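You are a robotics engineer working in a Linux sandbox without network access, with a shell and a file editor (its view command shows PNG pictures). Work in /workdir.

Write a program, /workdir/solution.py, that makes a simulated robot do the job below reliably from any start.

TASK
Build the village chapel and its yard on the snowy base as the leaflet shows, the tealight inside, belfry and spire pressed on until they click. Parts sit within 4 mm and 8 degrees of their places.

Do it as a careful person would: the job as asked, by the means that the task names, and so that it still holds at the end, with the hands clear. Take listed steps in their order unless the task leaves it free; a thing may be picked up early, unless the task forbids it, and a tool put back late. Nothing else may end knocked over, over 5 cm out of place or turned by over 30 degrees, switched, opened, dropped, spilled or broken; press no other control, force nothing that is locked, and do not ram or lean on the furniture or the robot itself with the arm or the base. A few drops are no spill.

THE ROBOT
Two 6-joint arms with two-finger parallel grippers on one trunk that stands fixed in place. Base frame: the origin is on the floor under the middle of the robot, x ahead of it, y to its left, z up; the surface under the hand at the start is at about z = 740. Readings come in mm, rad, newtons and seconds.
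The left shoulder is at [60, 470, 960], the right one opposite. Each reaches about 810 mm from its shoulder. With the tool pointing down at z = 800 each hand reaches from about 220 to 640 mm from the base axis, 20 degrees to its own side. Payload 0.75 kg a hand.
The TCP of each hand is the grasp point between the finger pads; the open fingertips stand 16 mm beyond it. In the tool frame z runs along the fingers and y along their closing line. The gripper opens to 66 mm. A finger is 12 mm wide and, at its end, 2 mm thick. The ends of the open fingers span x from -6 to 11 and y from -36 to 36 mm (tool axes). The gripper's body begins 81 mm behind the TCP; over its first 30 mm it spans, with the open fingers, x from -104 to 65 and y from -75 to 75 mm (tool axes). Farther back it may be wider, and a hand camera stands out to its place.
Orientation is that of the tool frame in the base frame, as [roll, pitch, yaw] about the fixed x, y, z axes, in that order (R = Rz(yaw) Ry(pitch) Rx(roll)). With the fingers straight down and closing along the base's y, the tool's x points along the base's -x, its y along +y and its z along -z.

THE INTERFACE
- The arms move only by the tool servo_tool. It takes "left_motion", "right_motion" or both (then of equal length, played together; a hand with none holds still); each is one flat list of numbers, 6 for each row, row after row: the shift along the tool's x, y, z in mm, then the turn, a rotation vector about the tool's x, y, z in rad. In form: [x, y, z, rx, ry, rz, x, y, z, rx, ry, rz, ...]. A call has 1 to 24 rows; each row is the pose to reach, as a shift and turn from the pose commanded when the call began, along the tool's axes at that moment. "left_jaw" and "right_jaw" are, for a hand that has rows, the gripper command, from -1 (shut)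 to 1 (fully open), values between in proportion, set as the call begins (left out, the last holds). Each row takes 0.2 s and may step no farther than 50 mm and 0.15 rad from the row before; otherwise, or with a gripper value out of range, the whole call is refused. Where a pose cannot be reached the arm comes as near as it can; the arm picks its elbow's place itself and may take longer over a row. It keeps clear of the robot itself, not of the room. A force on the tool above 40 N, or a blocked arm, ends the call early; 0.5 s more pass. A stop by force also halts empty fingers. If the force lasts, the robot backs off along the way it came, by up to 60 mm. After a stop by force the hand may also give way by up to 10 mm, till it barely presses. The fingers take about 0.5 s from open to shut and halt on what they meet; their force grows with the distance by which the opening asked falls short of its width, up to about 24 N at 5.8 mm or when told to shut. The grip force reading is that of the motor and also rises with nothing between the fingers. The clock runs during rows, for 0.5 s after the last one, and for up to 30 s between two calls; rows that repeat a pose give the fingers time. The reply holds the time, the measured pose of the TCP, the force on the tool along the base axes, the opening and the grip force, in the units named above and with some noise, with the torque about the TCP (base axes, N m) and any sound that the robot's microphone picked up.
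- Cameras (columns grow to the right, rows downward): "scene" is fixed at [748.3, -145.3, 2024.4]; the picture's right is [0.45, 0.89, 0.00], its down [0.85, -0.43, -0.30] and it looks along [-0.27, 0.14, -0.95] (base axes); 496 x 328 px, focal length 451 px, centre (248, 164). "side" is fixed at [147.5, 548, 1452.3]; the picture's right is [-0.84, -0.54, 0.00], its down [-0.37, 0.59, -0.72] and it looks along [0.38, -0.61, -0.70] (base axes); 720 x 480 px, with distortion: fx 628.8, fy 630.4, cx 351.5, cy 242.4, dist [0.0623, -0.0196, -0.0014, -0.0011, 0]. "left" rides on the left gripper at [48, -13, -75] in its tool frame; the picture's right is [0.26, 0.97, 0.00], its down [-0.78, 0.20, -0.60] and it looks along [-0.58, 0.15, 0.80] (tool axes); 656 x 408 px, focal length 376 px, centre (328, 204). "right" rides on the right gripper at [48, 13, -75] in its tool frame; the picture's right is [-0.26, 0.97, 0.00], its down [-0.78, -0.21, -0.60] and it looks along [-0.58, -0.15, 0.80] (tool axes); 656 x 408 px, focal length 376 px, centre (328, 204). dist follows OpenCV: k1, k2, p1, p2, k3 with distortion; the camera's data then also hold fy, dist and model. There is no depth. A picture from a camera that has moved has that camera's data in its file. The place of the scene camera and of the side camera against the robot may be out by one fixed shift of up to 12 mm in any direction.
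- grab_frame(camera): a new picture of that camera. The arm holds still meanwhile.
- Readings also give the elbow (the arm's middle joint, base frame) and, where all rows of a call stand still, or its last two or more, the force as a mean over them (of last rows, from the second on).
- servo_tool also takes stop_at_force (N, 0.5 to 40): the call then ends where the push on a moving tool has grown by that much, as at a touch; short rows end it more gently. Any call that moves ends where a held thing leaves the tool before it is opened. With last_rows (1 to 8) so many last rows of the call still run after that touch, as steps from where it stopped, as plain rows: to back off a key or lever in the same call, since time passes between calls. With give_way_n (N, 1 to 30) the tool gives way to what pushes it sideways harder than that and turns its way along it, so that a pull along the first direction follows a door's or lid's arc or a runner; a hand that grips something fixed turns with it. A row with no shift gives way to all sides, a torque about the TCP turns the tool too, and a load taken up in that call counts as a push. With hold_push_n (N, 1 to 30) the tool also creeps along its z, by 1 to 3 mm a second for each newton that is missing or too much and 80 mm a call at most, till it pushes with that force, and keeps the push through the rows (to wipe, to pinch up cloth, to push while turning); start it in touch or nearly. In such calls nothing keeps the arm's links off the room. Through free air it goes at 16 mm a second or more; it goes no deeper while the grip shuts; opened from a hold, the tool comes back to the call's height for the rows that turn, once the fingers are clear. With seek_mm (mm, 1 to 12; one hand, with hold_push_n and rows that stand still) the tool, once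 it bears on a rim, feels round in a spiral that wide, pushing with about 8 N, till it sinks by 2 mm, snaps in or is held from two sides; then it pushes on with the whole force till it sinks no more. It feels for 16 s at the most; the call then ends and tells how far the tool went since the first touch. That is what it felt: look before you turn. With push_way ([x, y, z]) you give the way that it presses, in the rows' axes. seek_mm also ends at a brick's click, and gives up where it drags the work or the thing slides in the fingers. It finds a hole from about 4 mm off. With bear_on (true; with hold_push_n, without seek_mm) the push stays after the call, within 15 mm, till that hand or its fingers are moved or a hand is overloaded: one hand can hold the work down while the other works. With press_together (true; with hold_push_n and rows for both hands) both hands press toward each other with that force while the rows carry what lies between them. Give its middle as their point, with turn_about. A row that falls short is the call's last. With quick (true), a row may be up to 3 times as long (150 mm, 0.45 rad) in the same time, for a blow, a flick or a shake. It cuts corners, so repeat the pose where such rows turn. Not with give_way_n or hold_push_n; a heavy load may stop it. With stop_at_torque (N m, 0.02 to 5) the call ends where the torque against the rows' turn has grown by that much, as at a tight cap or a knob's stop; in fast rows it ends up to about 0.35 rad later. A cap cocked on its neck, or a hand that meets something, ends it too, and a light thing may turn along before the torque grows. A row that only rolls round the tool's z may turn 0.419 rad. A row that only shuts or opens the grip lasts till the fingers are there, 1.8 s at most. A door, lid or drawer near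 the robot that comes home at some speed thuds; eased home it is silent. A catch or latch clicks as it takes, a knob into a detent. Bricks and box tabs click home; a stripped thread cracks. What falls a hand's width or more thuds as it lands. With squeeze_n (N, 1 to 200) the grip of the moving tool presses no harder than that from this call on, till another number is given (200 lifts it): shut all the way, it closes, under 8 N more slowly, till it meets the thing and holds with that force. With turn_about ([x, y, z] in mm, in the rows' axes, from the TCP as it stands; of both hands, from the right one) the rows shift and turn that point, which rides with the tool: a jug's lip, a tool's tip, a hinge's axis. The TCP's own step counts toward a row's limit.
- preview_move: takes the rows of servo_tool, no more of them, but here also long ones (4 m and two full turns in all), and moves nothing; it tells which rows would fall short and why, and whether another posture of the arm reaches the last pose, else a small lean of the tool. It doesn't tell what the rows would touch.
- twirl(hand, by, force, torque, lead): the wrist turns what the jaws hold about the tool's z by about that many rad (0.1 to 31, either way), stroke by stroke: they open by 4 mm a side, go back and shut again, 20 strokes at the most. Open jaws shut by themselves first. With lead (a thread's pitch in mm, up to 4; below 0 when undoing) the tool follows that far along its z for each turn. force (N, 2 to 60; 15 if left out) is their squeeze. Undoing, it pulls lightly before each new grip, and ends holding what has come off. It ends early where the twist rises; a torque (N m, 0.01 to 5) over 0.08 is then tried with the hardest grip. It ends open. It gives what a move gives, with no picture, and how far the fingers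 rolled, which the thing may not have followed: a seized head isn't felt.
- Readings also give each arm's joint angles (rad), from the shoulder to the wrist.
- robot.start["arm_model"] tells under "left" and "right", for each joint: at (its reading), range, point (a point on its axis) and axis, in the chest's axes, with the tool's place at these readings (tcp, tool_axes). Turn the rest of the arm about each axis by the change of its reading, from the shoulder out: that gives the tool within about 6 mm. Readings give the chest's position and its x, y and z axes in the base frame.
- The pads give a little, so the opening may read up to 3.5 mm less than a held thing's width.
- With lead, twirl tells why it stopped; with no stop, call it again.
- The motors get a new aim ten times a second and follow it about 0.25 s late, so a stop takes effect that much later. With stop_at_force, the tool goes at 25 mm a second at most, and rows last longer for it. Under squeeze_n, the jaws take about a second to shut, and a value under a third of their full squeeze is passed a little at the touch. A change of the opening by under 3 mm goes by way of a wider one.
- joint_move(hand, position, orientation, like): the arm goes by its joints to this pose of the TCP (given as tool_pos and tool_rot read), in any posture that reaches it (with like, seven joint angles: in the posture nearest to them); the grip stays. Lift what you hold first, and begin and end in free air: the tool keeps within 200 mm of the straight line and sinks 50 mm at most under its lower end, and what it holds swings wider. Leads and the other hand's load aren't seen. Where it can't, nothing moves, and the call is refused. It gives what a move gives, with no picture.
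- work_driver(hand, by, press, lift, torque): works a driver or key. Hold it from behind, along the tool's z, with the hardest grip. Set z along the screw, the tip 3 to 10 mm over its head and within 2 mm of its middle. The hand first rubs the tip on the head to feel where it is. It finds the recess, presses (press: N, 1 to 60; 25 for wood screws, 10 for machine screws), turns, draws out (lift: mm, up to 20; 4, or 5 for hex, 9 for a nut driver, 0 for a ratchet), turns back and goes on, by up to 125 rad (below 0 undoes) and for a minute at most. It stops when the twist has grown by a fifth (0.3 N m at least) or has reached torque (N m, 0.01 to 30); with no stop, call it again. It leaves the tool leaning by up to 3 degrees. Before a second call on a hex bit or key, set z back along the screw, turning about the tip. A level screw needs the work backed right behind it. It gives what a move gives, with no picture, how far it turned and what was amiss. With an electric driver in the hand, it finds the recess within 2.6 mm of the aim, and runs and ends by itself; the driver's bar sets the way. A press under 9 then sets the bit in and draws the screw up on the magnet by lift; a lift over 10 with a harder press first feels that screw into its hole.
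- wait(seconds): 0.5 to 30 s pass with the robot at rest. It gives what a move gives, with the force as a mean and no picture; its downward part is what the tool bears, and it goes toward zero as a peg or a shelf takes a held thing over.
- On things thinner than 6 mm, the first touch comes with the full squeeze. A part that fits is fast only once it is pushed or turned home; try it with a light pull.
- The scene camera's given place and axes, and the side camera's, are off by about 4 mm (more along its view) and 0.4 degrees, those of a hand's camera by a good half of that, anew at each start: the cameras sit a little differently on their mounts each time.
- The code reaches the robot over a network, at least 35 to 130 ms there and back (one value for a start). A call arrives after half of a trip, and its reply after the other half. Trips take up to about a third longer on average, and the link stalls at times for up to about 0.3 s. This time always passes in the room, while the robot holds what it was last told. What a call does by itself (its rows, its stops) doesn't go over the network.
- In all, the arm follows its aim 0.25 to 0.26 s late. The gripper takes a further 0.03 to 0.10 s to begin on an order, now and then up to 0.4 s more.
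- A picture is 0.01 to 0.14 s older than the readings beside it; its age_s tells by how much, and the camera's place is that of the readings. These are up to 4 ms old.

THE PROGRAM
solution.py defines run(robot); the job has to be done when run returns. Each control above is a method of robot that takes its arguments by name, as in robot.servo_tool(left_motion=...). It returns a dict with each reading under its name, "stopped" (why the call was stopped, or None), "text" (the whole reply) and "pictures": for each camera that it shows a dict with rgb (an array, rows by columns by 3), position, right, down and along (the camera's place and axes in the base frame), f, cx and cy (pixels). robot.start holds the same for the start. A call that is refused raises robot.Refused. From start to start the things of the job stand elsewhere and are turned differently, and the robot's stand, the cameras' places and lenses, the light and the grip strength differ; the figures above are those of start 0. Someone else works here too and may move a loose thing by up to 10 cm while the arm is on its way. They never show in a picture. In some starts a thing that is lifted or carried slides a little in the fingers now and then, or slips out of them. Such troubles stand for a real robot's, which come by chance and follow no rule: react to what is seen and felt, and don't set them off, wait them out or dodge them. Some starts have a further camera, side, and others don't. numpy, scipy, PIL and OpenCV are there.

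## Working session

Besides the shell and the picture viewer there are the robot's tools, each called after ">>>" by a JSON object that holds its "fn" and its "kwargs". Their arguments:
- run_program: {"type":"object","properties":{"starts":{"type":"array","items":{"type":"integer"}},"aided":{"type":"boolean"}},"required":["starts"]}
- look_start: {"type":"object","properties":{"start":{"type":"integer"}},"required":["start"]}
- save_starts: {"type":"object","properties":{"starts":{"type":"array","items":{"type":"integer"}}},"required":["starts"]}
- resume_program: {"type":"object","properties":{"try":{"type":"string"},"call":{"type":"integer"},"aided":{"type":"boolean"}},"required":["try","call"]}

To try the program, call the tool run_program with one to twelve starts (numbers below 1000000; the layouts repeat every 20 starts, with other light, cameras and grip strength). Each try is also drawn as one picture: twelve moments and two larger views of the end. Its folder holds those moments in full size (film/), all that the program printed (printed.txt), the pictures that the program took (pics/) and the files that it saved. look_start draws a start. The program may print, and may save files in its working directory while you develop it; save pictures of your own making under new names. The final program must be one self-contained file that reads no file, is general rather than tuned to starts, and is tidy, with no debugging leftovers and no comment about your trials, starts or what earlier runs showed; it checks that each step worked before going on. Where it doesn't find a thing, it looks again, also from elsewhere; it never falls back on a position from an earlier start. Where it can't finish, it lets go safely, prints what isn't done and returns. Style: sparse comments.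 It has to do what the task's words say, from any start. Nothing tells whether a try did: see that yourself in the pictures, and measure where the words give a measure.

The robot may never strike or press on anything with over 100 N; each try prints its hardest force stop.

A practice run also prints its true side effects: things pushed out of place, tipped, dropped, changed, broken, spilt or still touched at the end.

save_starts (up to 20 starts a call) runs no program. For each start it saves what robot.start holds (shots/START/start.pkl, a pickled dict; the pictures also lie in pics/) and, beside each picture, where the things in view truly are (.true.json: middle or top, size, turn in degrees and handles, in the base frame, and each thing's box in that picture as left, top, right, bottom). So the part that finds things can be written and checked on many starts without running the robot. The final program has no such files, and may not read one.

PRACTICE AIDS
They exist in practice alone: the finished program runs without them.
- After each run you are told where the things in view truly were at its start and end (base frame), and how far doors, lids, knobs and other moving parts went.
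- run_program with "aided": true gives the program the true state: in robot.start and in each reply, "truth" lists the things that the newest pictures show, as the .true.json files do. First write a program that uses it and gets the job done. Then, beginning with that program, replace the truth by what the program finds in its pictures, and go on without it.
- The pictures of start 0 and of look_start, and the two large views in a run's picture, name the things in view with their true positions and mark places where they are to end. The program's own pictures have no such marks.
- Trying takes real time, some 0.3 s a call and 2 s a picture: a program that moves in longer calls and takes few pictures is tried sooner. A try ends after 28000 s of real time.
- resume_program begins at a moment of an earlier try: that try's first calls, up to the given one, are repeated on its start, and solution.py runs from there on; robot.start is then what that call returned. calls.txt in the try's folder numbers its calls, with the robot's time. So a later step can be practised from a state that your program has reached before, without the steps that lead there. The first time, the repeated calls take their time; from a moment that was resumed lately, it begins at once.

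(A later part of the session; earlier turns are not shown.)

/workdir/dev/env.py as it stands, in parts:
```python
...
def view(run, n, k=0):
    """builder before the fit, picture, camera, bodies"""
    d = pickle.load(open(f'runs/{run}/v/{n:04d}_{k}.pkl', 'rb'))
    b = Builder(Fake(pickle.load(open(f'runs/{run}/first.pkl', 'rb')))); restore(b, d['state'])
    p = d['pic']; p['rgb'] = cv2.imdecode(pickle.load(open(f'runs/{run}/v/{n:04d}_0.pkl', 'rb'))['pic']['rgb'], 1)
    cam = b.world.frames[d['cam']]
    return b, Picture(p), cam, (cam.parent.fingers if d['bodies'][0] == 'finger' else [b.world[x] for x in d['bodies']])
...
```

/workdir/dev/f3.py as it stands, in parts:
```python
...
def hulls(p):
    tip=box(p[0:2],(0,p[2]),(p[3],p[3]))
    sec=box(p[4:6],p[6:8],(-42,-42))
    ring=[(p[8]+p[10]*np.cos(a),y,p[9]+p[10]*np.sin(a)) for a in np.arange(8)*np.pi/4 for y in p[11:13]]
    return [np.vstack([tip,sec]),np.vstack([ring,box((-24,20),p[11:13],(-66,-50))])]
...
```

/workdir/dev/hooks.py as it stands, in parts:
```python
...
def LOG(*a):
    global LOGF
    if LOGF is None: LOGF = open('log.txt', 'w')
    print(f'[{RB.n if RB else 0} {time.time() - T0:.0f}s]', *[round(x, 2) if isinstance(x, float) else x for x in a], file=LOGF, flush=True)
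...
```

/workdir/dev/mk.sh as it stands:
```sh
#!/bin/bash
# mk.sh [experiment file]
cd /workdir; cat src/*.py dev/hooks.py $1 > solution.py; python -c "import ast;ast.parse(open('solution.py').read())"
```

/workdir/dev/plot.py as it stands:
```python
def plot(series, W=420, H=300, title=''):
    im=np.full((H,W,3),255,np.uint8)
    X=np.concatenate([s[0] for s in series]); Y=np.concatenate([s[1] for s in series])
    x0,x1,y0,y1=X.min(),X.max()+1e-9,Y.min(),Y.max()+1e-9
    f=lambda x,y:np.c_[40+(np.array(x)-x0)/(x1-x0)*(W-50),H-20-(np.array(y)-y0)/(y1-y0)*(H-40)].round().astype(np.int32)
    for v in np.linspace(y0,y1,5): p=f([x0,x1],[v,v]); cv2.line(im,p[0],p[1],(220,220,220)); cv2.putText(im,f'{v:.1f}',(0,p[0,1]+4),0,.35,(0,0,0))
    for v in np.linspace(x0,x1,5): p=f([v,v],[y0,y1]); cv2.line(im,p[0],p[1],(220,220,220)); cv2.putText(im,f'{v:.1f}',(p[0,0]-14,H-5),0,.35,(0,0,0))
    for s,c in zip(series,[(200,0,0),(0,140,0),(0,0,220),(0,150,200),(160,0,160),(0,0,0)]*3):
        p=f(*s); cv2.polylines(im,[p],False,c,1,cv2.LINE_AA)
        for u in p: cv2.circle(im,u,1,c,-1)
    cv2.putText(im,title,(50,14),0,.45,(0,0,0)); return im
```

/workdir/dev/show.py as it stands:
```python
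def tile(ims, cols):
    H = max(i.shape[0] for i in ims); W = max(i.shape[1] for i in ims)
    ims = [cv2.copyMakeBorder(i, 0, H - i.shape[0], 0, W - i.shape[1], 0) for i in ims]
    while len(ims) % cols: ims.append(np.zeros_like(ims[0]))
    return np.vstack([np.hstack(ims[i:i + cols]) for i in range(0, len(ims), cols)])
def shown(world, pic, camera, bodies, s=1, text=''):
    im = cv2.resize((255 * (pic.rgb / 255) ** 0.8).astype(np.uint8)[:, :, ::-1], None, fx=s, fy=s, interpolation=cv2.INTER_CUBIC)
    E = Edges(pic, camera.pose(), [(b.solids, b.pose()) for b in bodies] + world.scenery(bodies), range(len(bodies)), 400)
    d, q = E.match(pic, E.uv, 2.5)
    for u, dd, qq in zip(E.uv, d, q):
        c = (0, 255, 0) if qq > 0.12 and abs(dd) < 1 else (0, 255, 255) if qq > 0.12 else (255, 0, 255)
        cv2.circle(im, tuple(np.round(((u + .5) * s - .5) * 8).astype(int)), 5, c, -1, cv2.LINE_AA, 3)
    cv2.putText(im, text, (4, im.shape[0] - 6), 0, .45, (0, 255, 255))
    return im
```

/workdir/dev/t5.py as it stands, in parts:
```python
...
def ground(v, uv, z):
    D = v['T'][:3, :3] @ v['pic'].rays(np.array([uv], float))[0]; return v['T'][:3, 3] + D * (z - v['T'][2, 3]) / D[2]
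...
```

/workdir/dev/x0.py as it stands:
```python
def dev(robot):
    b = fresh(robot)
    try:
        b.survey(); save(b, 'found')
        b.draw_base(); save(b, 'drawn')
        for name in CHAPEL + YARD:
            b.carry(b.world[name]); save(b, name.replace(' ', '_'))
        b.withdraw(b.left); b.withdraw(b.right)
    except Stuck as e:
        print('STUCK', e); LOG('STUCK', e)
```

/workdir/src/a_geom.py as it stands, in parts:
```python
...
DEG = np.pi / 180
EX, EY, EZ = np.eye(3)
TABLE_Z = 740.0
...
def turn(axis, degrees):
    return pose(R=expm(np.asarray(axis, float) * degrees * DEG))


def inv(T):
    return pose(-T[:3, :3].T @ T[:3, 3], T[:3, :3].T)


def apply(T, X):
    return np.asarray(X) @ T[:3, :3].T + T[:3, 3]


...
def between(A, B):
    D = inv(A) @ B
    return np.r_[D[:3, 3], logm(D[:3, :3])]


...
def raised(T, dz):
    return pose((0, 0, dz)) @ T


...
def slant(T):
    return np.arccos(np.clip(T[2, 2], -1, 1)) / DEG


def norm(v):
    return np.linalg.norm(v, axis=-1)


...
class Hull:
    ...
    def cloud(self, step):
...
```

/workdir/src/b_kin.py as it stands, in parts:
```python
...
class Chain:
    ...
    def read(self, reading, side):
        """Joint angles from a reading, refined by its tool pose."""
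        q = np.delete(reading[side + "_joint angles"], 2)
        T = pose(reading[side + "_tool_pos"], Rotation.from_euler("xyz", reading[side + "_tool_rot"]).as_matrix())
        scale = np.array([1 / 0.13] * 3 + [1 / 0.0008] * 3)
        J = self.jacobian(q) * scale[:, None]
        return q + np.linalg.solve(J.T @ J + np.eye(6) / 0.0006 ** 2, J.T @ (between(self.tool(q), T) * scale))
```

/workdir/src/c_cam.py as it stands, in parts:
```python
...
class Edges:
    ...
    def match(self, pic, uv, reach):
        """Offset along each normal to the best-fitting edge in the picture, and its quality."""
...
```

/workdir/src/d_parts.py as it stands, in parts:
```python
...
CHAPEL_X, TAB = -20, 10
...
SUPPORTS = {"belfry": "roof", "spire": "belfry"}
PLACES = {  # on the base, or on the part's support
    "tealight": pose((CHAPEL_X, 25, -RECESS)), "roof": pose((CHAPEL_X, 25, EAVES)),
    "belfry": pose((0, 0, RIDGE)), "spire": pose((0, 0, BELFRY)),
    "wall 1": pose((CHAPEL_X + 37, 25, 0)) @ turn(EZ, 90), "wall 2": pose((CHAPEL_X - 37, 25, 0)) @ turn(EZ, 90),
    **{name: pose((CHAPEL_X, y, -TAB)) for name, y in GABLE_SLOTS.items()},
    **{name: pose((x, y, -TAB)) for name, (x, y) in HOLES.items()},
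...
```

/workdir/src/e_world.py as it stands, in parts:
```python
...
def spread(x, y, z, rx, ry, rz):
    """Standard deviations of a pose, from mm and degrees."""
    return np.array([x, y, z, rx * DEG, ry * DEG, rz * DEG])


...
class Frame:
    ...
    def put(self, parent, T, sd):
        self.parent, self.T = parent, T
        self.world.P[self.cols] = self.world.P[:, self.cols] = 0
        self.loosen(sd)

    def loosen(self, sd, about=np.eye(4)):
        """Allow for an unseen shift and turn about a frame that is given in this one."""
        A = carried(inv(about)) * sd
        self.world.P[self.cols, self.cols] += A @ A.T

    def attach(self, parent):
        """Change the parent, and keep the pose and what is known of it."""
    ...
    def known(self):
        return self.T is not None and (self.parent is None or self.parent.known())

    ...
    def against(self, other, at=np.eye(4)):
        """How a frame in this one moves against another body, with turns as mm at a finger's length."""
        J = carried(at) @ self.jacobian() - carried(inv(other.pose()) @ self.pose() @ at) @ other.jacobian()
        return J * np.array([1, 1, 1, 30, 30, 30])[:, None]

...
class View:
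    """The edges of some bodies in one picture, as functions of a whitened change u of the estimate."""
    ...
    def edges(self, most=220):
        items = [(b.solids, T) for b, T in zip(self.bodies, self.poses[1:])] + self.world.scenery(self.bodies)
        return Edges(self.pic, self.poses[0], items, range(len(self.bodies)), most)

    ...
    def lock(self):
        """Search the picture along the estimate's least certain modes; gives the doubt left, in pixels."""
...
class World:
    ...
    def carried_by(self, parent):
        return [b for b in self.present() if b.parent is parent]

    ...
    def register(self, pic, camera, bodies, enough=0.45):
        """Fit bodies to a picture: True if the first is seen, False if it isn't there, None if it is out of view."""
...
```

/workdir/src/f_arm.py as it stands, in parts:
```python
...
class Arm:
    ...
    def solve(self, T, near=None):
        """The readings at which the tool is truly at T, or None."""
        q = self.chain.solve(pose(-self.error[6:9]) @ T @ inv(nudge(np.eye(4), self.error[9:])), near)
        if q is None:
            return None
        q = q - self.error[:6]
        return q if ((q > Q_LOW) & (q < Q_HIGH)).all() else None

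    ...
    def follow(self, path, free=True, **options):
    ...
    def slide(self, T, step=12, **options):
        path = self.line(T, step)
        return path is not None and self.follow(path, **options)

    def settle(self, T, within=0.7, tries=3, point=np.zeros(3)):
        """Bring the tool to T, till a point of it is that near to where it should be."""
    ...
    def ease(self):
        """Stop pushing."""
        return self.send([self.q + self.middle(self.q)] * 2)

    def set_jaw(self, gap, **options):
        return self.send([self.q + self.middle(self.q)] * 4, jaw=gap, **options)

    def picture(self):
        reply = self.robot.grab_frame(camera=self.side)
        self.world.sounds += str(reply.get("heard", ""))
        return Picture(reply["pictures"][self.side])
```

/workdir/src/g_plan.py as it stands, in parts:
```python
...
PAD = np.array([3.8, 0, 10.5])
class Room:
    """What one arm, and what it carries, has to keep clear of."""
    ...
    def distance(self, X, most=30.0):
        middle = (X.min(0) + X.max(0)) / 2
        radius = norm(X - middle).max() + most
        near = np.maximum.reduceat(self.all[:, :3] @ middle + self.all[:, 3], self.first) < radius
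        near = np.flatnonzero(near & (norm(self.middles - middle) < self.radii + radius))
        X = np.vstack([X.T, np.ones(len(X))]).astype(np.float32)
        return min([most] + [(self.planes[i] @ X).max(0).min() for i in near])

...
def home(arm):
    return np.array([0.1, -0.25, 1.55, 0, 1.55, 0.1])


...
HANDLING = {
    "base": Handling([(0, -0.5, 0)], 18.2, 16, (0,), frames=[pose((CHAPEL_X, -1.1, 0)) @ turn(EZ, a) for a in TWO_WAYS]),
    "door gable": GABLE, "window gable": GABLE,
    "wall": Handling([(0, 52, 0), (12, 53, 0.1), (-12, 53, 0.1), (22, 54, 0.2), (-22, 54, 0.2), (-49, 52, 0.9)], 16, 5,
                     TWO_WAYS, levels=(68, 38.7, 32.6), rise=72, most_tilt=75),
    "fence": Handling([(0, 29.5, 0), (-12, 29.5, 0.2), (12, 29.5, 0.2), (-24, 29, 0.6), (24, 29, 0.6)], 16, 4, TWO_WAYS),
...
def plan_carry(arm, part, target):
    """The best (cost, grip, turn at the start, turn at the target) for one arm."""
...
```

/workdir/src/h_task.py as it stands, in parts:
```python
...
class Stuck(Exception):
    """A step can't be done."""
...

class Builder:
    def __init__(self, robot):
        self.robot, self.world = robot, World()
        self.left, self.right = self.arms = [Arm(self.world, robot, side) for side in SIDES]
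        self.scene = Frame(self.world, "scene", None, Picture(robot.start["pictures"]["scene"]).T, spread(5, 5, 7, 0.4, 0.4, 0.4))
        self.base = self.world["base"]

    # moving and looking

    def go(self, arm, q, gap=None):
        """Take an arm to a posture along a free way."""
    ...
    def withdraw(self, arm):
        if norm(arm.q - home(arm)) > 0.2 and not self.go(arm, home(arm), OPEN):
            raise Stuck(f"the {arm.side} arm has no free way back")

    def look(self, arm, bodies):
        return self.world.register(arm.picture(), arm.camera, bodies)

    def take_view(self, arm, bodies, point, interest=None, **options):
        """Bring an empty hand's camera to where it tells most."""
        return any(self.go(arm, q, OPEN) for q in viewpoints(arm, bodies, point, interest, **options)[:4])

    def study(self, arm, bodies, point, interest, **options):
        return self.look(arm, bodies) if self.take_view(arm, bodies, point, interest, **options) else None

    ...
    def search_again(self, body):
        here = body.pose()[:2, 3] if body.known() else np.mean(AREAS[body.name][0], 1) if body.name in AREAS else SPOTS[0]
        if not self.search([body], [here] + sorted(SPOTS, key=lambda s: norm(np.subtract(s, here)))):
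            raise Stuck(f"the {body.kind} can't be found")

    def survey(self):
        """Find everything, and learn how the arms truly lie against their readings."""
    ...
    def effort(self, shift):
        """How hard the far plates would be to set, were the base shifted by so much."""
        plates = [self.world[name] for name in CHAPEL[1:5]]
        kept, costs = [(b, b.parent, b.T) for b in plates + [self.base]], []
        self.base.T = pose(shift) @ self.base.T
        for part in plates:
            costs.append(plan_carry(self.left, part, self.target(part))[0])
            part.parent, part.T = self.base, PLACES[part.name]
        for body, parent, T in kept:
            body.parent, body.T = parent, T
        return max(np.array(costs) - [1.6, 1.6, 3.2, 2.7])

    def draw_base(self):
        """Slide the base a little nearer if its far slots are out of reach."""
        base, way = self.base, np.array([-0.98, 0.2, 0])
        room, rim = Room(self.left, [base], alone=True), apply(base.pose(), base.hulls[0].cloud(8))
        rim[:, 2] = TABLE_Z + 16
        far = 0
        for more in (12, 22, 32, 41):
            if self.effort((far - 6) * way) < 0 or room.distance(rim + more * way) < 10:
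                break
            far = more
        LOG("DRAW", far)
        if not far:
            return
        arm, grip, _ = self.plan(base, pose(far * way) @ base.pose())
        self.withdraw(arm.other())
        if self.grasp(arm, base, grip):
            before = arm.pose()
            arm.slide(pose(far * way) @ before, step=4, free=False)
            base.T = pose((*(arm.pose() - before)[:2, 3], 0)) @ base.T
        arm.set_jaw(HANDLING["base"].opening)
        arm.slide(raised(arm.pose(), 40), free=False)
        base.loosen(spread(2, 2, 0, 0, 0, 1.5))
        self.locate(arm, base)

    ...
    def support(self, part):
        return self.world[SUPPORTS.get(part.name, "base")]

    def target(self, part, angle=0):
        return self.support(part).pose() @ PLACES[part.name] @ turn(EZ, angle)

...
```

```bash
cd /workdir; python - <<'E'
p='src/h_task.py'; s=open(p).read()
a=s.index('    def draw_base'); 
s=s[:a]+'''    def best_shift(self):
        room, rim = Room(self.left, [self.base], alone=True), apply(self.base.pose(), self.base.hulls[0].cloud(8))
        rim[:, 2] = TABLE_Z + 16
        options = [(self.effort(np.zeros(3)) - 0.1, np.zeros(3))]
        for angle in np.array([12, 25, 40, 55]) * DEG:
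            way, far = np.array([-np.cos(angle), np.sin(angle), 0]), 0
            while far < 42 and room.distance(rim + (far + 2) * way) > 4:
                far += 2
            options += [(max(self.effort(d * way), -0.45) + 0.003 * d, d * way) for d in (0.6 * far, far)]
        return min(options, key=lambda option: option[0])[1]

    def draw_base(self):
        """Slide the base a little nearer, by the web between slot and recess, if its far slots are hard to reach."""
        base = self.base
        goal = base.pose()[:3, 3] + self.best_shift()
        for _ in range(3):
            shift = (goal - base.pose()[:3, 3]) * [1, 1, 0]
            LOG("DRAW", shift)
            if norm(shift) < 6:
                return
            arm, grip, _ = self.plan(base, pose(shift) @ base.pose())
            self.withdraw(arm.other())
            if self.grasp(arm, base, grip):
                before, more = arm.pose(), np.zeros(3)
                for _ in range(3):
                    arm.slide(pose(shift + more) @ before, step=4, free=False)
                    short = shift - (arm.pose() - before)[:3, 3] * [1, 1, 0]
                    if short @ shift < 2.5 * norm(shift):
                        break
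                    more = 0.8 * (more + short)
                arm.ease()
                base.T = pose(shift - short) @ base.T
            arm.set_jaw(HANDLING["base"].opening)
            arm.slide(raised(arm.pose(), 40), free=False)
            base.loosen(spread(2, 2, 0, 0, 0, 1.5))
            self.locate(arm, base)

    # taking a part

    def seat(self, part, angle=0):
        how = HANDLING[part.kind]
        return Seat(part, self.world[SUPPORTS.get(part.name, "base")], PLACES[part.name] @ turn(EZ, angle), how.levels, how.rise)

    def plan(self, part, target):
        """The arm, its pose in the part's frame, and the turn that the part gets at its place."""
        cost, *plan, arm = min(((*plan_carry(arm, part, target), arm) for arm in self.arms), key=lambda p: p[0])
        if cost == np.inf:
            raise Stuck(f"there is no way to hold the {part.kind}")
        LOG("PLAN", part.name, arm.side, cost, plan[1:], apply(plan[0], PAD), 180 - slant(plan[0]))
        return arm, turn(EZ, plan[1]) @ plan[0], plan[2] - plan[1]

    def locate(self, arm, part):
        """Take a close look at a thing, and search for it if it has gone."""
        holder, tried = part.parent or part, []
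        for attempt in range(4):
            holder.loosen(spread(2, 2, 0, 0, 0, 0.7))
            point = apply(part.pose(), part.hulls[0].middle)
            if self.study(arm, [part, holder], point, part.against(arm), avoid=tried):
                return
            tried.append(arm.q)
            if attempt % 2 == (part is not holder):
                self.search_again(holder)
                self.withdraw(arm.other())
        raise Stuck(f"the {part.kind} can't be found")

    def grasp(self, arm, part, grip):
        """Close a hand on a part, the tool at this pose in its frame; False if it isn't there."""
        how, holder = HANDLING[part.kind], part.parent or part
        if not self.go(arm, arm.solve(raised(part.pose() @ grip, 35)), how.opening):
            raise Stuck(f"there is no free way to the {part.kind}")
        holder.loosen(spread(0.7, 0.7, 0, 0, 0, 0.2))
        if self.look(arm, [part, holder]) is False:
            return False
        arm.slide(raised(part.pose() @ grip, 12))
        arm.settle(raised(part.pose() @ grip, 9), 1.5, 2)
        arm.slide(part.pose() @ grip, free=False)
        self.look(arm, [part])
        arm.settle(part.pose() @ grip, 1.6, 2)
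        arm.set_jaw(0)
        return arm.gap > max(1.8, how.width - 8)

    def check_hold(self, arm):
        for part in self.world.carried_by(arm):
            if arm.gap < max(1.5, HANDLING[part.kind].width - 12):
                raise Lost

    def lift(self, arm, part):
        part.attach(arm)
        part.loosen(spread(0.6, 1.2, 0.6, 1.2, 1.2, 1.2), inv(part.T) @ pose(PAD))
        arm.slide(raised(arm.pose(), 14), step=5, free=False)
        self.check_hold(arm)
        arm.slide(raised(arm.pose(), 22))
        self.check_hold(arm)

    # setting it in

    def watch(self, arm, seat, eyes, shake=1.0):
        """Measure a held part against its seat."""
        self.check_hold(arm)
        part, pics = seat.part, [(eye.picture(), eye.camera) for eye in eyes]
        for _ in range(3):
            part.loosen(spread(0.25, 0.1, 0.25, 0.5, 0.7, 0.25) * shake, inv(part.T) @ pose(PAD))
            seen = [self.world.register(pic, camera, seat.bodies) for pic, camera in pics]
            if any(seen) or False not in seen:
                break
            shake = min(5 * shake, 20)
        return any(seen)

    def lower(self, arm, seat, heights, free=False):
        """Take a held part through these heights over its seat; gives the height that it has come to."""
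        path = [q for q in (arm.solve(seat.tool(dz), arm.q) for dz in heights) if q is not None]
        if not path:
            raise Stuck(f"the place of the {seat.part.kind} is out of reach")
        arm.follow(path, free)
        self.check_hold(arm)
        return seat.height()

    def lower_to(self, arm, seat, height, free=False):
        now = seat.height()
        return self.lower(arm, seat, np.linspace(now, height, int(abs(now - height) / 5) + 2)[1:], free)

    def thread(self, arm, seat, level):
        """Get a held part past a height at which it may catch, in short pecks."""
        free, eyes = level == seat.levels[0], [arm.other(), arm]
        self.lower_to(arm, seat, level + 6, free)
        self.watch(arm, seat, eyes)
        for peck in range(15):
            self.lower(arm, seat, [level + 7] * 2 * bool(peck) + [level + 2.5], free)
            if peck % 3 == 2:
                seat.ground.loosen(spread(0.4, 0.4, 0, 0, 0, 0.15))
                self.watch(arm, seat, eyes)
            LOG("peck", peck, seat.offset() * [1, 1, 1, 57, 57, 57])
            if self.lower(arm, seat, [level, level - 3]) < level - 0.8:
                self.watch(arm, seat, eyes[:1])
                if seat.height() < level - 0.8:
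                    return True
        return False

    def set_in(self, arm, seat):
        """Lower a held part into its seat and see that it is home."""
        for level in seat.levels:
            if seat.height() > level - 1 and not self.thread(arm, seat, level):
                return False
        for beyond in (2.5, 5, 8, 13, 19)[:5 if seat.clicks else 3]:
            if "snap" in self.world.sounds:
                break
            height = self.lower_to(arm, seat, -beyond)
            LOG("seat", seat.offset() * [1, 1, 1, 57, 57, 57], arm.force, self.world.sounds)
            if height < 0.8 and not seat.clicks:
                break
        arm.ease()
        if seat.clicks:
            return "snap" in self.world.sounds
        self.watch(arm, seat, [arm.other(), arm], 3)
        LOG("seated", seat.offset() * [1, 1, 1, 57, 57, 57])
        return seat.height() < 2.5

    def deliver(self, arm, seat):
        """Bring a held part to a seat, set it in under the other hand's camera, and let go."""
        part, other, tried = seat.part, arm.other(), []
        if not self.go(arm, arm.solve(seat.tool(seat.rise + 25))):
            raise Stuck(f"there is no free way to the place of the {part.kind}")
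        seat.ground.loosen(spread(0.5, 0.5, 0, 0, 0, 0.2))
        self.watch(arm, seat, [arm], 4)
        self.world.sounds = ""
        for _ in range(3):
            self.lower_to(arm, seat, seat.rise + 10, not tried)
            self.take_view(other, seat.bodies, apply(seat.pose(), (0, 0, seat.rise + 15)), part.against(seat.support or seat.ground), avoid=tried)
            tried.append(other.q)
            self.watch(arm, seat, [other])
            if self.set_in(arm, seat):
                return self.let_go(arm, seat)
        raise Stuck(f"the {part.kind} doesn't go in")

    def let_go(self, arm, seat):
        arm.set_jaw(HANDLING[seat.part.kind].opening)
        seat.part.put(seat.support, seat.T, spread(0.8, 0.8, 1.5, 1, 1, 1))
        seat.ground.loosen(spread(0.5, 0.5, 0, 0, 0, 0.2))
        arm.slide(raised(arm.pose(), 30), step=8)
        seen = [self.look(eye, seat.bodies) for eye in (arm.other(), arm)]
        LOG("PLACED", seat.part.name, seen, seat.offset() * [1, 1, 1, 57, 57, 57])
        self.withdraw(arm.other())

    def put_back(self, arm, origin):
        """Return a held part to where it was taken from."""
        arm.slide(raised(arm.pose(), max(0, self.seat(origin.part).rise + 20 - self.seat(origin.part).height())), free=False)
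        self.withdraw(arm.other())
        self.deliver(arm, origin)

    def carry(self, part):
        if not part.known():
            self.search_again(part)
        trouble = f"the {part.kind} can't be grasped"
        for _ in range(4):
            arm = self.plan(part, self.seat(part).pose())[0]
            self.withdraw(arm.other())
            seen_at = part.pose()[:3, 3]
            self.locate(arm, part)
            if norm(part.pose()[:3, 3] - seen_at) > 15:
                continue
            arm, grip, angle = self.plan(part, self.seat(part).pose())
            self.withdraw(arm.other())
            origin = Seat(part, part.parent, part.T, (TAB,) * bool(part.parent), TAB)
            try:
                if self.grasp(arm, part, grip):
                    self.lift(arm, part)
                    try:
                        return self.deliver(arm, self.seat(part, angle))
                    except Stuck as why:
                        trouble = str(why)
                        LOG("BACK", trouble)
                        self.put_back(arm, origin)
                        continue
            except Lost:
                LOG("LOST", part.name, part.pose()[:3, 3])
                part.put(origin.support, origin.T, spread(3, 3, 0.5, 1, 1, 3))
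            arm.set_jaw(HANDLING[part.kind].opening)
            arm.slide(raised(arm.pose(), 35), free=False)
        raise Stuck(trouble)


def run(robot):
    builder = Builder(robot)
    builder.survey()
'''
s=s.replace('''class Builder:
''','''class Seat:
    """A place for a part on a support (None: the table), with the heights at which it may catch on its way in."""

    def __init__(self, part, support, T, levels, rise):
        self.part, self.support, self.T, self.levels, self.rise = part, support, T, levels, rise
        self.ground = support if support and not support.parent else part.world["base"]
        self.bodies = list(dict.fromkeys([part, support or self.ground, self.ground]))
        self.clicks = support is not None and support.name == SUPPORTS.get(part.name)

    def pose(self):
        return self.T if self.support is None else self.support.pose() @ self.T

    def offset(self):
        return between(self.pose(), self.part.pose())

    def height(self):
        return self.offset()[2]

    def tool(self, height):
        return raised(self.pose(), height) @ inv(self.part.T)


class Builder:
''').replace("plan_carry(self.left, part, self.target(part))","plan_carry(self.left, part, self.seat(part).pose())")
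open(p,'w').write(s)
E
dev/mk.sh dev/x0.py
```

```text
(no output)
```

>>> {"fn": "run_program", "kwargs": {"starts": [0,2,3,5,6,7]}}

```text
start 0: the program ran to its end; ended at 965 s after 630 calls; force stops 0; side effects: none; picture: runs/022_start0/film.png
truly, at the start (base frame, mm): snowy base middle [546.0, -9.0, 750.0], turned -91.0 degrees; battery tealight middle [302.0, -249.0, 761.0], turned -97.0 degrees; door gable middle [563.0, 200.0, 804.0], turned -90.0 degrees; window gable middle [602.0, 200.0, 804.0], turned -90.0 degrees; chapel wall middle [485.0, 199.0, 778.0], turned -90.0 degrees; chapel wall middle [524.0, 199.0, 778.0], turned -90.0 degrees; snowy roof middle [549.0, -228.0, 784.0], turned -96.0 degrees; picket fence middle [329.0, 198.0, 766.0], turned -90.0 degrees; picket fence middle [368.0, 198.0, 766.0], turned -90.0 degrees; picket fence middle [407.0, 198.0, 766.0], turned -90.0 degrees; picket fence middle [446.0, 199.0, 766.0], turned -90.0 degrees; snowman middle [330.0, 57.0, 776.0], turned -77.0 degrees; brush tree middle [343.0, -1.0, 781.0], turned -77.0 degrees; brush tree middle [357.0, -60.0, 781.0], turned -77.0 degrees; street lantern middle [370.0, -118.0, 790.0], turned -77.0 degrees; tall brush tree middle [384.0, -177.0, 796.0], turned -77.0 degrees
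truly, at the end (base frame, mm): snowy base middle [507.0, 7.0, 750.0], turned -92.0 degrees; battery tealight middle [533.0, 26.0, 770.0], turned 171.0 degrees; door gable middle [496.0, 27.0, 807.0], turned -92.0 degrees; window gable middle [571.0, 24.0, 807.0], turned -92.0 degrees; chapel wall middle [532.0, -12.0, 792.0], turned -2.0 degrees; chapel wall middle [535.0, 62.0, 792.0], turned -2.0 degrees; snowy roof middle [536.0, 26.0, 850.0], turned -92.0 degrees; picket fence middle [460.0, -105.0, 769.0], turned 178.0 degrees; picket fence middle [424.0, -31.0, 769.0], turned 88.0 degrees; picket fence middle [428.0, 82.0, 769.0], turned 88.0 degrees; picket fence middle [470.0, 121.0, 769.0], turned -2.0 degrees; snowman middle [465.0, -42.0, 779.0], turned -92.0 degrees; brush tree middle [576.0, 110.0, 784.0], turned -94.0 degrees; brush tree middle [519.0, -90.0, 784.0], turned 103.0 degrees; street lantern middle [464.0, 80.0, 793.0], turned -17.0 degrees; tall brush tree middle [572.0, -76.0, 799.0], turned 57.0 degrees

start 2: the program ran to its end; ended at 942 s after 665 calls; force stops 0; side effects: none; picture: runs/022_start2/film.png
truly, at the start (base frame, mm): snowy base middle [489.0, -20.0, 750.0], turned -101.0 degrees; battery tealight middle [331.0, -274.0, 761.0], turned -85.0 degrees; door gable middle [548.0, 204.0, 804.0], turned -90.0 degrees; window gable middle [587.0, 204.0, 804.0], turned -90.0 degrees; chapel wall middle [470.0, 204.0, 778.0], turned -90.0 degrees; chapel wall middle [509.0, 204.0, 778.0], turned -90.0 degrees; snowy roof middle [573.0, -248.0, 784.0], turned -90.0 degrees; picket fence middle [314.0, 203.0, 766.0], turned -90.0 degrees; picket fence middle [353.0, 203.0, 766.0], turned -90.0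 degrees; picket fence middle [392.0, 203.0, 766.0], turned -90.0 degrees; picket fence middle [431.0, 204.0, 766.0], turned -90.0 degrees; snowman middle [326.0, 87.0, 776.0], turned -96.0 degrees; brush tree middle [320.0, 27.0, 781.0], turned -96.0 degrees; brush tree middle [314.0, -33.0, 781.0], turned -96.0 degrees; street lantern middle [308.0, -93.0, 790.0], turned -96.0 degrees; tall brush tree middle [301.0, -152.0, 796.0], turned -96.0 degrees
truly, at the end (base frame, mm): snowy base middle [464.0, 1.0, 750.0], turned -101.0 degrees; battery tealight middle [493.0, 16.0, 770.0], turned 174.0 degrees; door gable middle [457.0, 24.0, 807.0], turned -101.0 degrees; window gable middle [529.0, 9.0, 807.0], turned -101.0 degrees; chapel wall middle [486.0, -20.0, 792.0], turned -11.0 degrees; chapel wall middle [500.0, 52.0, 792.0], turned -11.0 degrees; snowy roof middle [494.0, 16.0, 850.0], turned -101.0 degrees; picket fence middle [400.0, -101.0, 769.0], turned 169.0 degrees; picket fence middle [376.0, -22.0, 769.0], turned 78.0 degrees; picket fence middle [398.0, 88.0, 769.0], turned 79.0 degrees; picket fence middle [445.0, 121.0, 769.0], turned -12.0 degrees; snowman middle [415.0, -39.0, 779.0], turned -101.0 degrees; brush tree middle [549.0, 92.0, 784.0], turned -101.0 degrees; brush tree middle [460.0, -96.0, 784.0], turned 48.0 degrees; street lantern middle [433.0, 81.0, 793.0], turned -26.0 degrees; tall brush tree middle [515.0, -90.0, 799.0], turned 48.0 degrees

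start 3: the program ran to its end; ended at 947 s after 643 calls; force stops 0; side effects: none; picture: runs/022_start3/film.png
truly, at the start (base frame, mm): snowy base middle [541.0, -18.0, 750.0], turned -93.0 degrees; battery tealight middle [307.0, -264.0, 761.0], turned -118.0 degrees; door gable middle [550.0, 201.0, 804.0], turned -92.0 degrees; window gable middle [589.0, 200.0, 804.0], turned -92.0 degrees; chapel wall middle [472.0, 204.0, 778.0], turned -92.0 degrees; chapel wall middle [511.0, 203.0, 778.0], turned -92.0 degrees; snowy roof middle [599.0, -245.0, 784.0], turned -86.0 degrees; picket fence middle [316.0, 209.0, 766.0], turned -92.0 degrees; picket fence middle [355.0, 207.0, 766.0], turned -92.0 degrees; picket fence middle [394.0, 206.0, 766.0], turned -92.0 degrees; picket fence middle [433.0, 205.0, 766.0], turned -92.0 degrees; snowman middle [382.0, 91.0, 776.0], turned -109.0 degrees; brush tree middle [363.0, 34.0, 781.0], turned -109.0 degrees; brush tree middle [343.0, -22.0, 781.0], turned -109.0 degrees; street lantern middle [323.0, -79.0, 790.0], turned -109.0 degrees; tall brush tree middle [303.0, -136.0, 796.0], turned -109.0 degrees
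truly, at the end (base frame, mm): snowy base middle [509.0, 7.0, 750.0], turned -94.0 degrees; battery tealight middle [536.0, 26.0, 770.0], turned 147.0 degrees; door gable middle [499.0, 28.0, 807.0], turned -94.0 degrees; window gable middle [573.0, 23.0, 807.0], turned -94.0 degrees; chapel wall middle [534.0, -12.0, 792.0], turned -4.0 degrees; chapel wall middle [539.0, 62.0, 792.0], turned -4.0 degrees; snowy roof middle [537.0, 25.0, 850.0], turned -94.0 degrees; picket fence middle [460.0, -103.0, 769.0], turned 176.0 degrees; picket fence middle [425.0, -28.0, 769.0], turned 86.0 degrees; picket fence middle [432.0, 84.0, 769.0], turned 86.0 degrees; picket fence middle [475.0, 122.0, 769.0], turned -3.0 degrees; snowman middle [466.0, -40.0, 779.0], turned -94.0 degrees; brush tree middle [581.0, 109.0, 784.0], turned -79.0 degrees; brush tree middle [519.0, -90.0, 784.0], turned 101.0 degrees; street lantern middle [468.0, 82.0, 793.0], turned -19.0 degrees; tall brush tree middle [572.0, -77.0, 799.0], turned -139.0 degrees

start 5: the program ran to its end; ended at 958 s after 684 calls; force stops 0; side effects: none; picture: runs/022_start5/film.png
truly, at the start (base frame, mm): snowy base middle [486.0, -22.0, 750.0], turned -100.0 degrees; battery tealight middle [305.0, -272.0, 761.0], turned -97.0 degrees; door gable middle [574.0, 214.0, 804.0], turned -89.0 degrees; window gable middle [613.0, 215.0, 804.0], turned -89.0 degrees; chapel wall middle [496.0, 212.0, 778.0], turned -89.0 degrees; chapel wall middle [535.0, 213.0, 778.0], turned -89.0 degrees; snowy roof middle [573.0, -248.0, 784.0], turned -90.0 degrees; picket fence middle [340.0, 209.0, 766.0], turned -89.0 degrees; picket fence middle [379.0, 209.0, 766.0], turned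 -89.0 degrees; picket fence middle [418.0, 210.0, 766.0], turned -89.0 degrees; picket fence middle [457.0, 211.0, 766.0], turned -89.0 degrees; snowman middle [318.0, 55.0, 776.0], turned -92.0 degrees; brush tree middle [316.0, -5.0, 781.0], turned -92.0 degrees; brush tree middle [314.0, -64.0, 781.0], turned -92.0 degrees; street lantern middle [313.0, -124.0, 790.0], turned -92.0 degrees; tall brush tree middle [311.0, -184.0, 796.0], turned -92.0 degrees
truly, at the end (base frame, mm): snowy base middle [465.0, -19.0, 750.0], turned -100.0 degrees; battery tealight middle [494.0, -3.0, 770.0], turned 148.0 degrees; door gable middle [457.0, 3.0, 807.0], turned -100.0 degrees; window gable middle [530.0, -10.0, 807.0], turned -100.0 degrees; chapel wall middle [487.0, -40.0, 792.0], turned 170.0 degrees; chapel wall middle [500.0, 32.0, 792.0], turned -10.0 degrees; snowy roof middle [494.0, -4.0, 849.0], turned -100.0 degrees; picket fence middle [404.0, -123.0, 769.0], turned 170.0 degrees; picket fence middle [377.0, -44.0, 769.0], turned -100.0 degrees; picket fence middle [397.0, 66.0, 769.0], turned -100.0 degrees; picket fence middle [444.0, 99.0, 769.0], turned -10.0 degrees; snowman middle [417.0, -61.0, 779.0], turned -100.0 degrees; brush tree middle [547.0, 74.0, 784.0], turned -103.0 degrees; brush tree middle [464.0, -116.0, 784.0], turned 50.0 degrees; street lantern middle [432.0, 60.0, 793.0], turned -25.0 degrees; tall brush tree middle [518.0, -109.0, 799.0], turned -85.0 degrees

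start 6: the program ran to its end; ended at 461 s after 296 calls; force stops 0; side effects: none; picture: runs/022_start6/film.png
truly, at the start (base frame, mm): snowy base middle [542.0, -28.0, 750.0], turned -85.0 degrees; battery tealight middle [370.0, -262.0, 761.0], turned -122.0 degrees; door gable middle [551.0, 196.0, 804.0], turned -95.0 degrees; window gable middle [589.0, 192.0, 804.0], turned -95.0 degrees; chapel wall middle [473.0, 203.0, 778.0], turned -95.0 degrees; chapel wall middle [512.0, 199.0, 778.0], turned -95.0 degrees; snowy roof middle [583.0, -245.0, 784.0], turned -88.0 degrees; picket fence middle [317.0, 217.0, 766.0], turned -95.0 degrees; picket fence middle [356.0, 214.0, 766.0], turned -95.0 degrees; picket fence middle [395.0, 210.0, 766.0], turned -95.0 degrees; picket fence middle [434.0, 206.0, 766.0], turned -95.0 degrees; snowman middle [330.0, 76.0, 776.0], turned -97.0 degrees; brush tree middle [323.0, 17.0, 781.0], turned -97.0 degrees; brush tree middle [315.0, -43.0, 781.0], turned -97.0 degrees; street lantern middle [308.0, -103.0, 790.0], turned -97.0 degrees; tall brush tree middle [300.0, -162.0, 796.0], turned -97.0 degrees
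truly, at the end (base frame, mm): snowy base middle [512.0, -5.0, 750.0], turned -84.0 degrees; battery tealight middle [536.0, 19.0, 770.0], turned -176.0 degrees; door gable middle [498.0, 14.0, 807.0], turned -84.0 degrees; window gable middle [572.0, 22.0, 807.0], turned -84.0 degrees; chapel wall middle [539.0, -19.0, 792.0], turned 6.0 degrees; chapel wall middle [531.0, 54.0, 792.0], turned 6.0 degrees; snowy roof middle [583.0, -245.0, 784.0], turned -88.0 degrees; picket fence middle [317.0, 217.0, 766.0], turned -95.0 degrees; picket fence middle [356.0, 214.0, 766.0], turned -95.0 degrees; picket fence middle [395.0, 210.0, 766.0], turned -95.0 degrees; picket fence middle [434.0, 206.0, 766.0], turned -95.0 degrees; snowman middle [330.0, 76.0, 776.0], turned -97.0 degrees; brush tree middle [323.0, 17.0, 781.0], turned -97.0 degrees; brush tree middle [315.0, -43.0, 781.0], turned -97.0 degrees; street lantern middle [308.0, -103.0, 790.0], turned -97.0 degrees; tall brush tree middle [300.0, -162.0, 796.0], turned -97.0 degrees
STUCK the roof can't be found

start 7: the program ran to its end; ended at 1012 s after 687 calls; force stops 0; side effects: none; picture: runs/022_start7/film.png
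truly, at the start (base frame, mm): snowy base middle [532.0, -24.0, 750.0], turned -92.0 degrees; battery tealight middle [301.0, -204.0, 761.0], turned -63.0 degrees; door gable middle [544.0, 199.0, 804.0], turned -90.0 degrees; window gable middle [583.0, 199.0, 804.0], turned -90.0 degrees; chapel wall middle [466.0, 200.0, 778.0], turned -90.0 degrees; chapel wall middle [505.0, 199.0, 778.0], turned -90.0 degrees; snowy roof middle [581.0, -237.0, 784.0], turned -87.0 degrees; picket fence middle [310.0, 200.0, 766.0], turned -90.0 degrees; picket fence middle [349.0, 200.0, 766.0], turned -90.0 degrees; picket fence middle [388.0, 200.0, 766.0], turned -90.0 degrees; picket fence middle [427.0, 200.0, 766.0], turned -90.0 degrees; snowman middle [385.0, 27.0, 776.0], turned -91.0 degrees; brush tree middle [384.0, -33.0, 781.0], turned -91.0 degrees; brush tree middle [383.0, -93.0, 781.0], turned -91.0 degrees; street lantern middle [383.0, -153.0, 790.0], turned -91.0 degrees; tall brush tree middle [382.0, -213.0, 796.0], turned -91.0 degrees
truly, at the end (base frame, mm): snowy base middle [510.0, -3.0, 750.0], turned -91.0 degrees; battery tealight middle [536.0, 17.0, 770.0], turned -109.0 degrees; door gable middle [499.0, 18.0, 807.0], turned -91.0 degrees; window gable middle [573.0, 17.0, 807.0], turned -91.0 degrees; chapel wall middle [536.0, -20.0, 792.0], turned -1.0 degrees; chapel wall middle [537.0, 54.0, 792.0], turned -1.0 degrees; snowy roof middle [538.0, 17.0, 850.0], turned -91.0 degrees; picket fence middle [467.0, -115.0, 769.0], turned 179.0 degrees; picket fence middle [429.0, -42.0, 769.0], turned 89.0 degrees; picket fence middle [430.0, 70.0, 769.0], turned -91.0 degrees; picket fence middle [469.0, 110.0, 769.0], turned -1.0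 degrees; snowman middle [470.0, -53.0, 779.0], turned -91.0 degrees; brush tree middle [577.0, 102.0, 784.0], turned -105.0 degrees; brush tree middle [525.0, -99.0, 784.0], turned -91.0 degrees; street lantern middle [465.0, 70.0, 793.0], turned -46.0 degrees; tall brush tree middle [578.0, -83.0, 799.0], turned -106.0 degrees
```

```bash
cd /workdir; ls runs/022_start0 runs/022_start0/film; ls runs/022_start0/pics | head -5; du -sh runs; df -h . | tail -1; cat > dev/sum.py <<'E'
import sys,re,glob
for d in sorted(sum((glob.glob(f'runs/{a}*') for a in sys.argv[1:]),[]), key=lambda d:(d[:8],int(d.split('start')[1]))):
    out=[];pecks=0;flags=''
    for l in open(d+'/log.txt'):
        m=re.match(r'\[(\d+) (\d+)s\] (.*)',l)
        if not m: continue
        n,t,x=m.groups()
        if x.startswith('peck'): pecks+=1
        elif x.startswith('PLACED'):
            name=x[7:x.index('[')].strip(); seen=x[x.index('['):x.index(']')]
            seen=''.join({'True':'+','False':'-','None':'.'}[s.strip()] for s in seen[1:].split(','))
            out.append(f"{name.replace(' ','')[:4]}{name[-1] if name[-1].isdigit() else ''}:{pecks}{'' if seen=='++' else seen}"); pecks=0
        elif x.startswith(('LOST','BACK','STUCK','NOTE')): out.append(f'<{n} {x[:70]}>')
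        elif 'STOPPED' in x: out.append(f'<{n} {x.strip()[:60]}>')
        elif 'heard' in x and 'snap' not in x: out.append(f'<{n} {x.strip()[:40]}>')
        elif x.startswith('spot') and int(n)>30: out.append(f'<{n} {x[:22]}>')
    print(d[5:],f'{t}s',' '.join(out))
E
python dev/sum.py 022
```

```text
runs/022_start0:
calls.txt
film
film.png
first.pkl
log.txt
pics
printed.txt
sent.pkl
solution.py
st_belfry.pkl
st_door_gable.pkl
st_drawn.pkl
st_end.pkl
st_fence_1.pkl
st_fence_2.pkl
st_fence_3.pkl
st_fence_4.pkl
st_found.pkl
st_lantern.pkl
st_roof.pkl
st_snowman.pkl
st_spire.pkl
st_tall_tree.pkl
st_tealight.pkl
st_tree_1.pkl
st_tree_2.pkl
st_wall_1.pkl
st_wall_2.pkl
st_window_gable.pkl
v

runs/022_start0/film:
00_0s.png
01_34s.png
02_74s.png
03_115s.png
04_163s.png
05_233s.png
06_289s.png
07_405s.png
08_567s.png
09_702s.png
10_827s.png
11_965s.png
000_left.json
000_left.png
000_right.json
000_right.png
000_scene.json
2.2G	runs
/dev/vda        252G  3.9G   78G   5% /
022_start0 710s teal:1 door:1 wind:1 wall1:4 wall2:4+. roof:0 belf:1 <300 spot spire 0.2687955 [> spir:1 tree1:2 tree2:1 tall:0+- lant:1 snow:1 fenc1:1 fenc2:1 fenc3:1 fenc4:1+-
022_start2 708s teal:1 door:1 wind:3 wall1:3 wall2:3+- roof:0 belf:1 <299 spot spire 0.08456301 > <301 spot spire 0.34826988 > spir:1 tree1:1 tree2:1 tall:10 lant:1 snow:1 fenc1:2 fenc2:1 fenc3:1 fenc4:2+-
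022_start3 713s teal:1 door:1 wind:1 wall1:7+. wall2:5+. roof:0 belf:1 spir:1 tree1:1 tree2:4 tall:1+- lant:1 snow:1 fenc1:1 fenc2:1 fenc3:1 fenc4:1
022_start5 697s teal:1 door:1 wind:3 wall1:4 wall2:3+. roof:0 belf:3 spir:1 tree1:1 tree2:1 tall:4+- lant:2 snow:1 fenc1:1 fenc2:2 fenc3:1 fenc4:1
022_start6 387s teal:1 door:3 wind:3.+ wall1:4+. wall2:4 <281 spot roof 0.40240097 [> <283 spot roof 0.42446095 [> <285 spot roof 0.11806489 [> <287 spot roof 0.08677934 [> <289 spot roof 0.04457856 [> <292 spot roof 0.039663013 > <294 spot roof 0.039505035 > <296 spot roof 0.042738654 > <296 STUCK the roof can't be found>
022_start7 735s teal:1 door:4 wind:1 wall1:4+- wall2:6+. roof:0 belf:1 spir:1 tree1:3 tree2:1 tall:1 lant:1 snow:1 fenc1:1 fenc2:1-- fenc3:1 fenc4:1
```

```bash
cd /workdir; sed -n '/saved wall_2/,$p' runs/022_start6/log.txt | cut -c1-170 | head -40; grep "roof" runs/022_start6/log.txt | head -12 | cut -c1-170
```

```text
[274 310s] saved wall_2
[274 310s] PLAN roof right 1.32 [0, 0] [ -0. -14.  72.] 40.0
[276 313s]   move left True at [ 388.2  425.3 1162.5] miss [-1.8  -1.14  5.99] dq [  2. -10.  -7.   4.   2.  -2.] F [ 2.8 -0.1  2. ] gap 16.1
[278 315s]   move right True at [ 483.4 -293.   945.8] miss [ 1.15  0.71 -3.65] dq [  1.  15. -11.  -2.   7.  -0.] F [-5.4 -1.6 -0.6] gap 65.8
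[279 316s]   view right ['roof'] None
[280 316s]   move right True at [ 524.7 -280.1  966.3] miss [-1.34 -1.04 -1.5 ] dq [ -1.  -8.  18.  -3. -11.   0.] F [-8.2 -0.9 -1.6] gap 65.8
[281 323s] spot roof 0.40240097 [ 579.67 -255.22  740.  ]
[281 323s]   view right ['roof'] None
[282 325s]   move right True at [ 493.2 -279.8  965. ] miss [ 1.19 -0.83 -1.6 ] dq [-3.  1.  3.  2. -7. -6.] F [1.5 0.7 1. ] gap 65.8
[283 332s] spot roof 0.42446095 [ 580.47 -255.    740.  ]
[283 332s]   view right ['roof'] None
[284 334s]   move right True at [ 512.5 -162.8  968.8] miss [-2.66  0.83  1.65] dq [ 2. -9. 12.  5. -2. -4.] F [-7.2 -3.9 -0.8] gap 65.8
[285 341s] spot roof 0.11806489 [ 593.43 -240.    740.  ]
[285 341s]   view right ['roof'] None
[286 343s]   move right True at [ 440.9 -241.6  964.1] miss [ 1.87 -1.27 -2.62] dq [-4.  7. -3.  0. -2. -1.] F [ 6.3  2.5 -1.8] gap 65.8
[287 350s] spot roof 0.08677934 [ 504.12 -255.    740.  ]
[287 350s]   view right ['roof'] None
[288 352s]   move right True at [ 379.5 -142.4  966.9] miss [0.34 0.81 0.59] dq [ 2.  2. -6. -1.  3.  3.] F [ 7.3  2.6 -0.1] gap 65.8
[289 359s] spot roof 0.04457856 [409.05 -95.79 740.  ]
[290 362s]   move right True at [ 383.7 -445.4 1158.9] miss [-2.8   0.04  4.86] dq [  1. -13.  -2.   0.   3.   1.] F [4.1 0.6 3.6] gap 65.8
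[291 363s]   move left True at [305.  113.6 965.9] miss [ 1.62 -0.13 -8.02] dq [-1. 17.  1. -4. -7.  1.] F [-3.   4.2 -1.2] gap 65.9
[292 370s] spot roof 0.039663013 [441.24  53.13 740.  ]
[293 372s]   move left True at [482.3 194.8 975.1] miss [-2.69  0.75  1.24] dq [ 0. -7.  8.  1.  5.  1.] F [-5.7  1.6 -0.6] gap 65.9
[294 378s] spot roof 0.039505035 [544.4   60.23 740.  ]
[295 381s]   move left True at [406.2 191.8 983.6] miss [ 3.08 -0.09  2.72] dq [  0.   2. -16.  -8.   4.   3.] F [ 5.9 -2.3 -0.2] gap 65.9
[296 387s] spot roof 0.042738654 [463.33  70.   740.  ]
[296 387s] STUCK the roof can't be found
[296 387s] saved end
[5 6s] spot roof 0.61605275 [ 578.49 -255.19  740.  ]
[5 6s]   view scene roof:218/220 |u| 0.5 moved [-0.85  0.12 -0.5  -0.01  0.01  1.41]
[7 12s]   view left base:209/220 rack:22/31 roof:88/92 |u| 1.9 moved [-13.97  18.56  15.42   3.33   1.8   -0.45]
[9 14s]   view left base:220/220 rack:7/17 roof:108/120 |u| 1.4 moved [ 2.32 -2.11 -1.03 -0.43  0.3  -0.2 ]
[9 14s]   view left base:220/220 roof:108/120 |u| 1.3 moved [ 2.3  -2.12 -0.98 -0.43  0.31 -0.2 ]
[11 16s]   view left base:209/220 rack:2/11 roof:97/109 |u| 1.3 moved [ 0.52 -0.26  0.37 -0.02  0.01  0.02]
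[13 18s]   view left base:220/220 rack:1/3 roof:50/51 |u| 0.7 moved [-0.05 -0.1  -0.2  -0.01  0.04  0.01]
[16 23s]   view right base:216/218 strip:25/25 roof:77/80 |u| 1.7 moved [-12.55   8.09   2.5   -1.14   0.99  -0.81]
[18 26s]   view right base:206/212 strip:0/0 roof:27/28 |u| 1.9 moved [-0.9   2.71  2.32  0.19  0.12 -0.01]
[20 28s]   view right base:207/214 strip:0/0 roof:114/114 |u| 2.0 moved [ 4.13  1.01  2.19  0.1  -0.36 -0.4 ]
[22 31s]   view right base:217/220 strip:28/28 roof:9/9 |u| 2.2 moved [-1.58 -1.37 -0.09 -0.19 -0.08  0.27]
[274 310s] PLAN roof right 1.32 [0, 0] [ -0. -14.  72.] 40.0
```

```bash
cd /workdir; cat > dev/t9.py <<'E'
exec(open('dev/env.py').read())
ims=[]
for n in (279,281):
    b,pic,cam,bodies=view('022_start6',n)
    print(bodies[0].pose(), np.sqrt(np.diag(b.world.P)[bodies[0].cols]))
    ims.append(shown(b.world,pic,cam,bodies))
    v=View(b.world,pic,cam,bodies); E=v.edges(); print(len(E.X),(~E.crease).sum()); print(v.lock(), v.u)
cv2.imwrite('view/m.png',tile(ims,2))
E
python dev/t9.py; for s in 0 2; do grep "spire" runs/022_start$s/log.txt | head -9 | cut -c1-170; done
```

```text
[[   0.02    1.      0.    580.77]
 [  -1.      0.02    0.   -254.07]
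 [   0.     -0.      1.    739.9 ]
 [   0.      0.      0.      1.  ]] [3.16 3.14 0.17 0.   0.   0.01]
0 0
None [0. 0. 0. 0. 0. 0. 0. 0. 0. 0. 0. 0.]
[[   0.      1.      0.    579.67]
 [  -1.      0.      0.   -255.22]
 [   0.      0.      1.    740.  ]
 [   0.      0.      0.      1.  ]] [8.   8.   0.2  0.   0.   0.05]
0 0
None [0. 0. 0. 0. 0. 0. 0. 0. 0. 0. 0. 0.]
[25 42s] spot spire 0.24486046 [ 405.55 -262.75  740.  ]
[25 42s]   view right spire:29/35 |u| 0.1 moved [-0.77 -0.34  0.01 -0.    0.   -0.  ]
[296 357s] PLAN spire right 1.8 [120, 195] [ 0.  0. 10.] 35.0
[298 360s]   view right spire:0/76 |u| 0.0 moved [0. 0. 0. 0. 0. 0.]
[300 362s] spot spire 0.2687955 [ 463.23 -287.15  740.  ]
[300 362s]   view right spire:35/40 |u| 0.1 moved [ 0.    0.69 -0.01 -0.    0.    0.  ]
[302 364s]   view right spire:61/73 |u| 0.7 moved [ 1.26  0.49 -0.03  0.03  0.04  0.  ]
[302 364s] PLAN spire right 1.81 [330, 195] [ 0.  0. 10.] 35.0
[304 366s]   view right spire:64/73 |u| 0.3 moved [ 0.1  -0.04 -0.01  0.03  0.04  0.  ]
[26 38s] spot spire 0.35518795 [ 458.6  -267.82  740.  ]
[26 38s]   view right spire:51/52 |u| 0.1 moved [-0.63 -0.46  0.01 -0.    0.   -0.  ]
[295 337s] PLAN spire right 1.68 [285, 45] [ 0.  0. 10.] 30.0
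[297 340s]   view right spire:0/74 |u| 0.0 moved [0. 0. 0. 0. 0. 0.]
[299 341s] spot spire 0.08456301 [ 356.33 -196.16  740.  ]
[299 341s]   view right ['spire'] None
[301 343s] spot spire 0.34826988 [ 378.48 -275.65  740.  ]
[301 343s]   view right spire:18/22 |u| 0.1 moved [ 0.4  -0.67  0.   -0.   -0.    0.  ]
[303 345s]   view right spire:64/74 |u| 0.2 moved [ 0.31  0.42  0.03 -0.    0.    0.  ]
```

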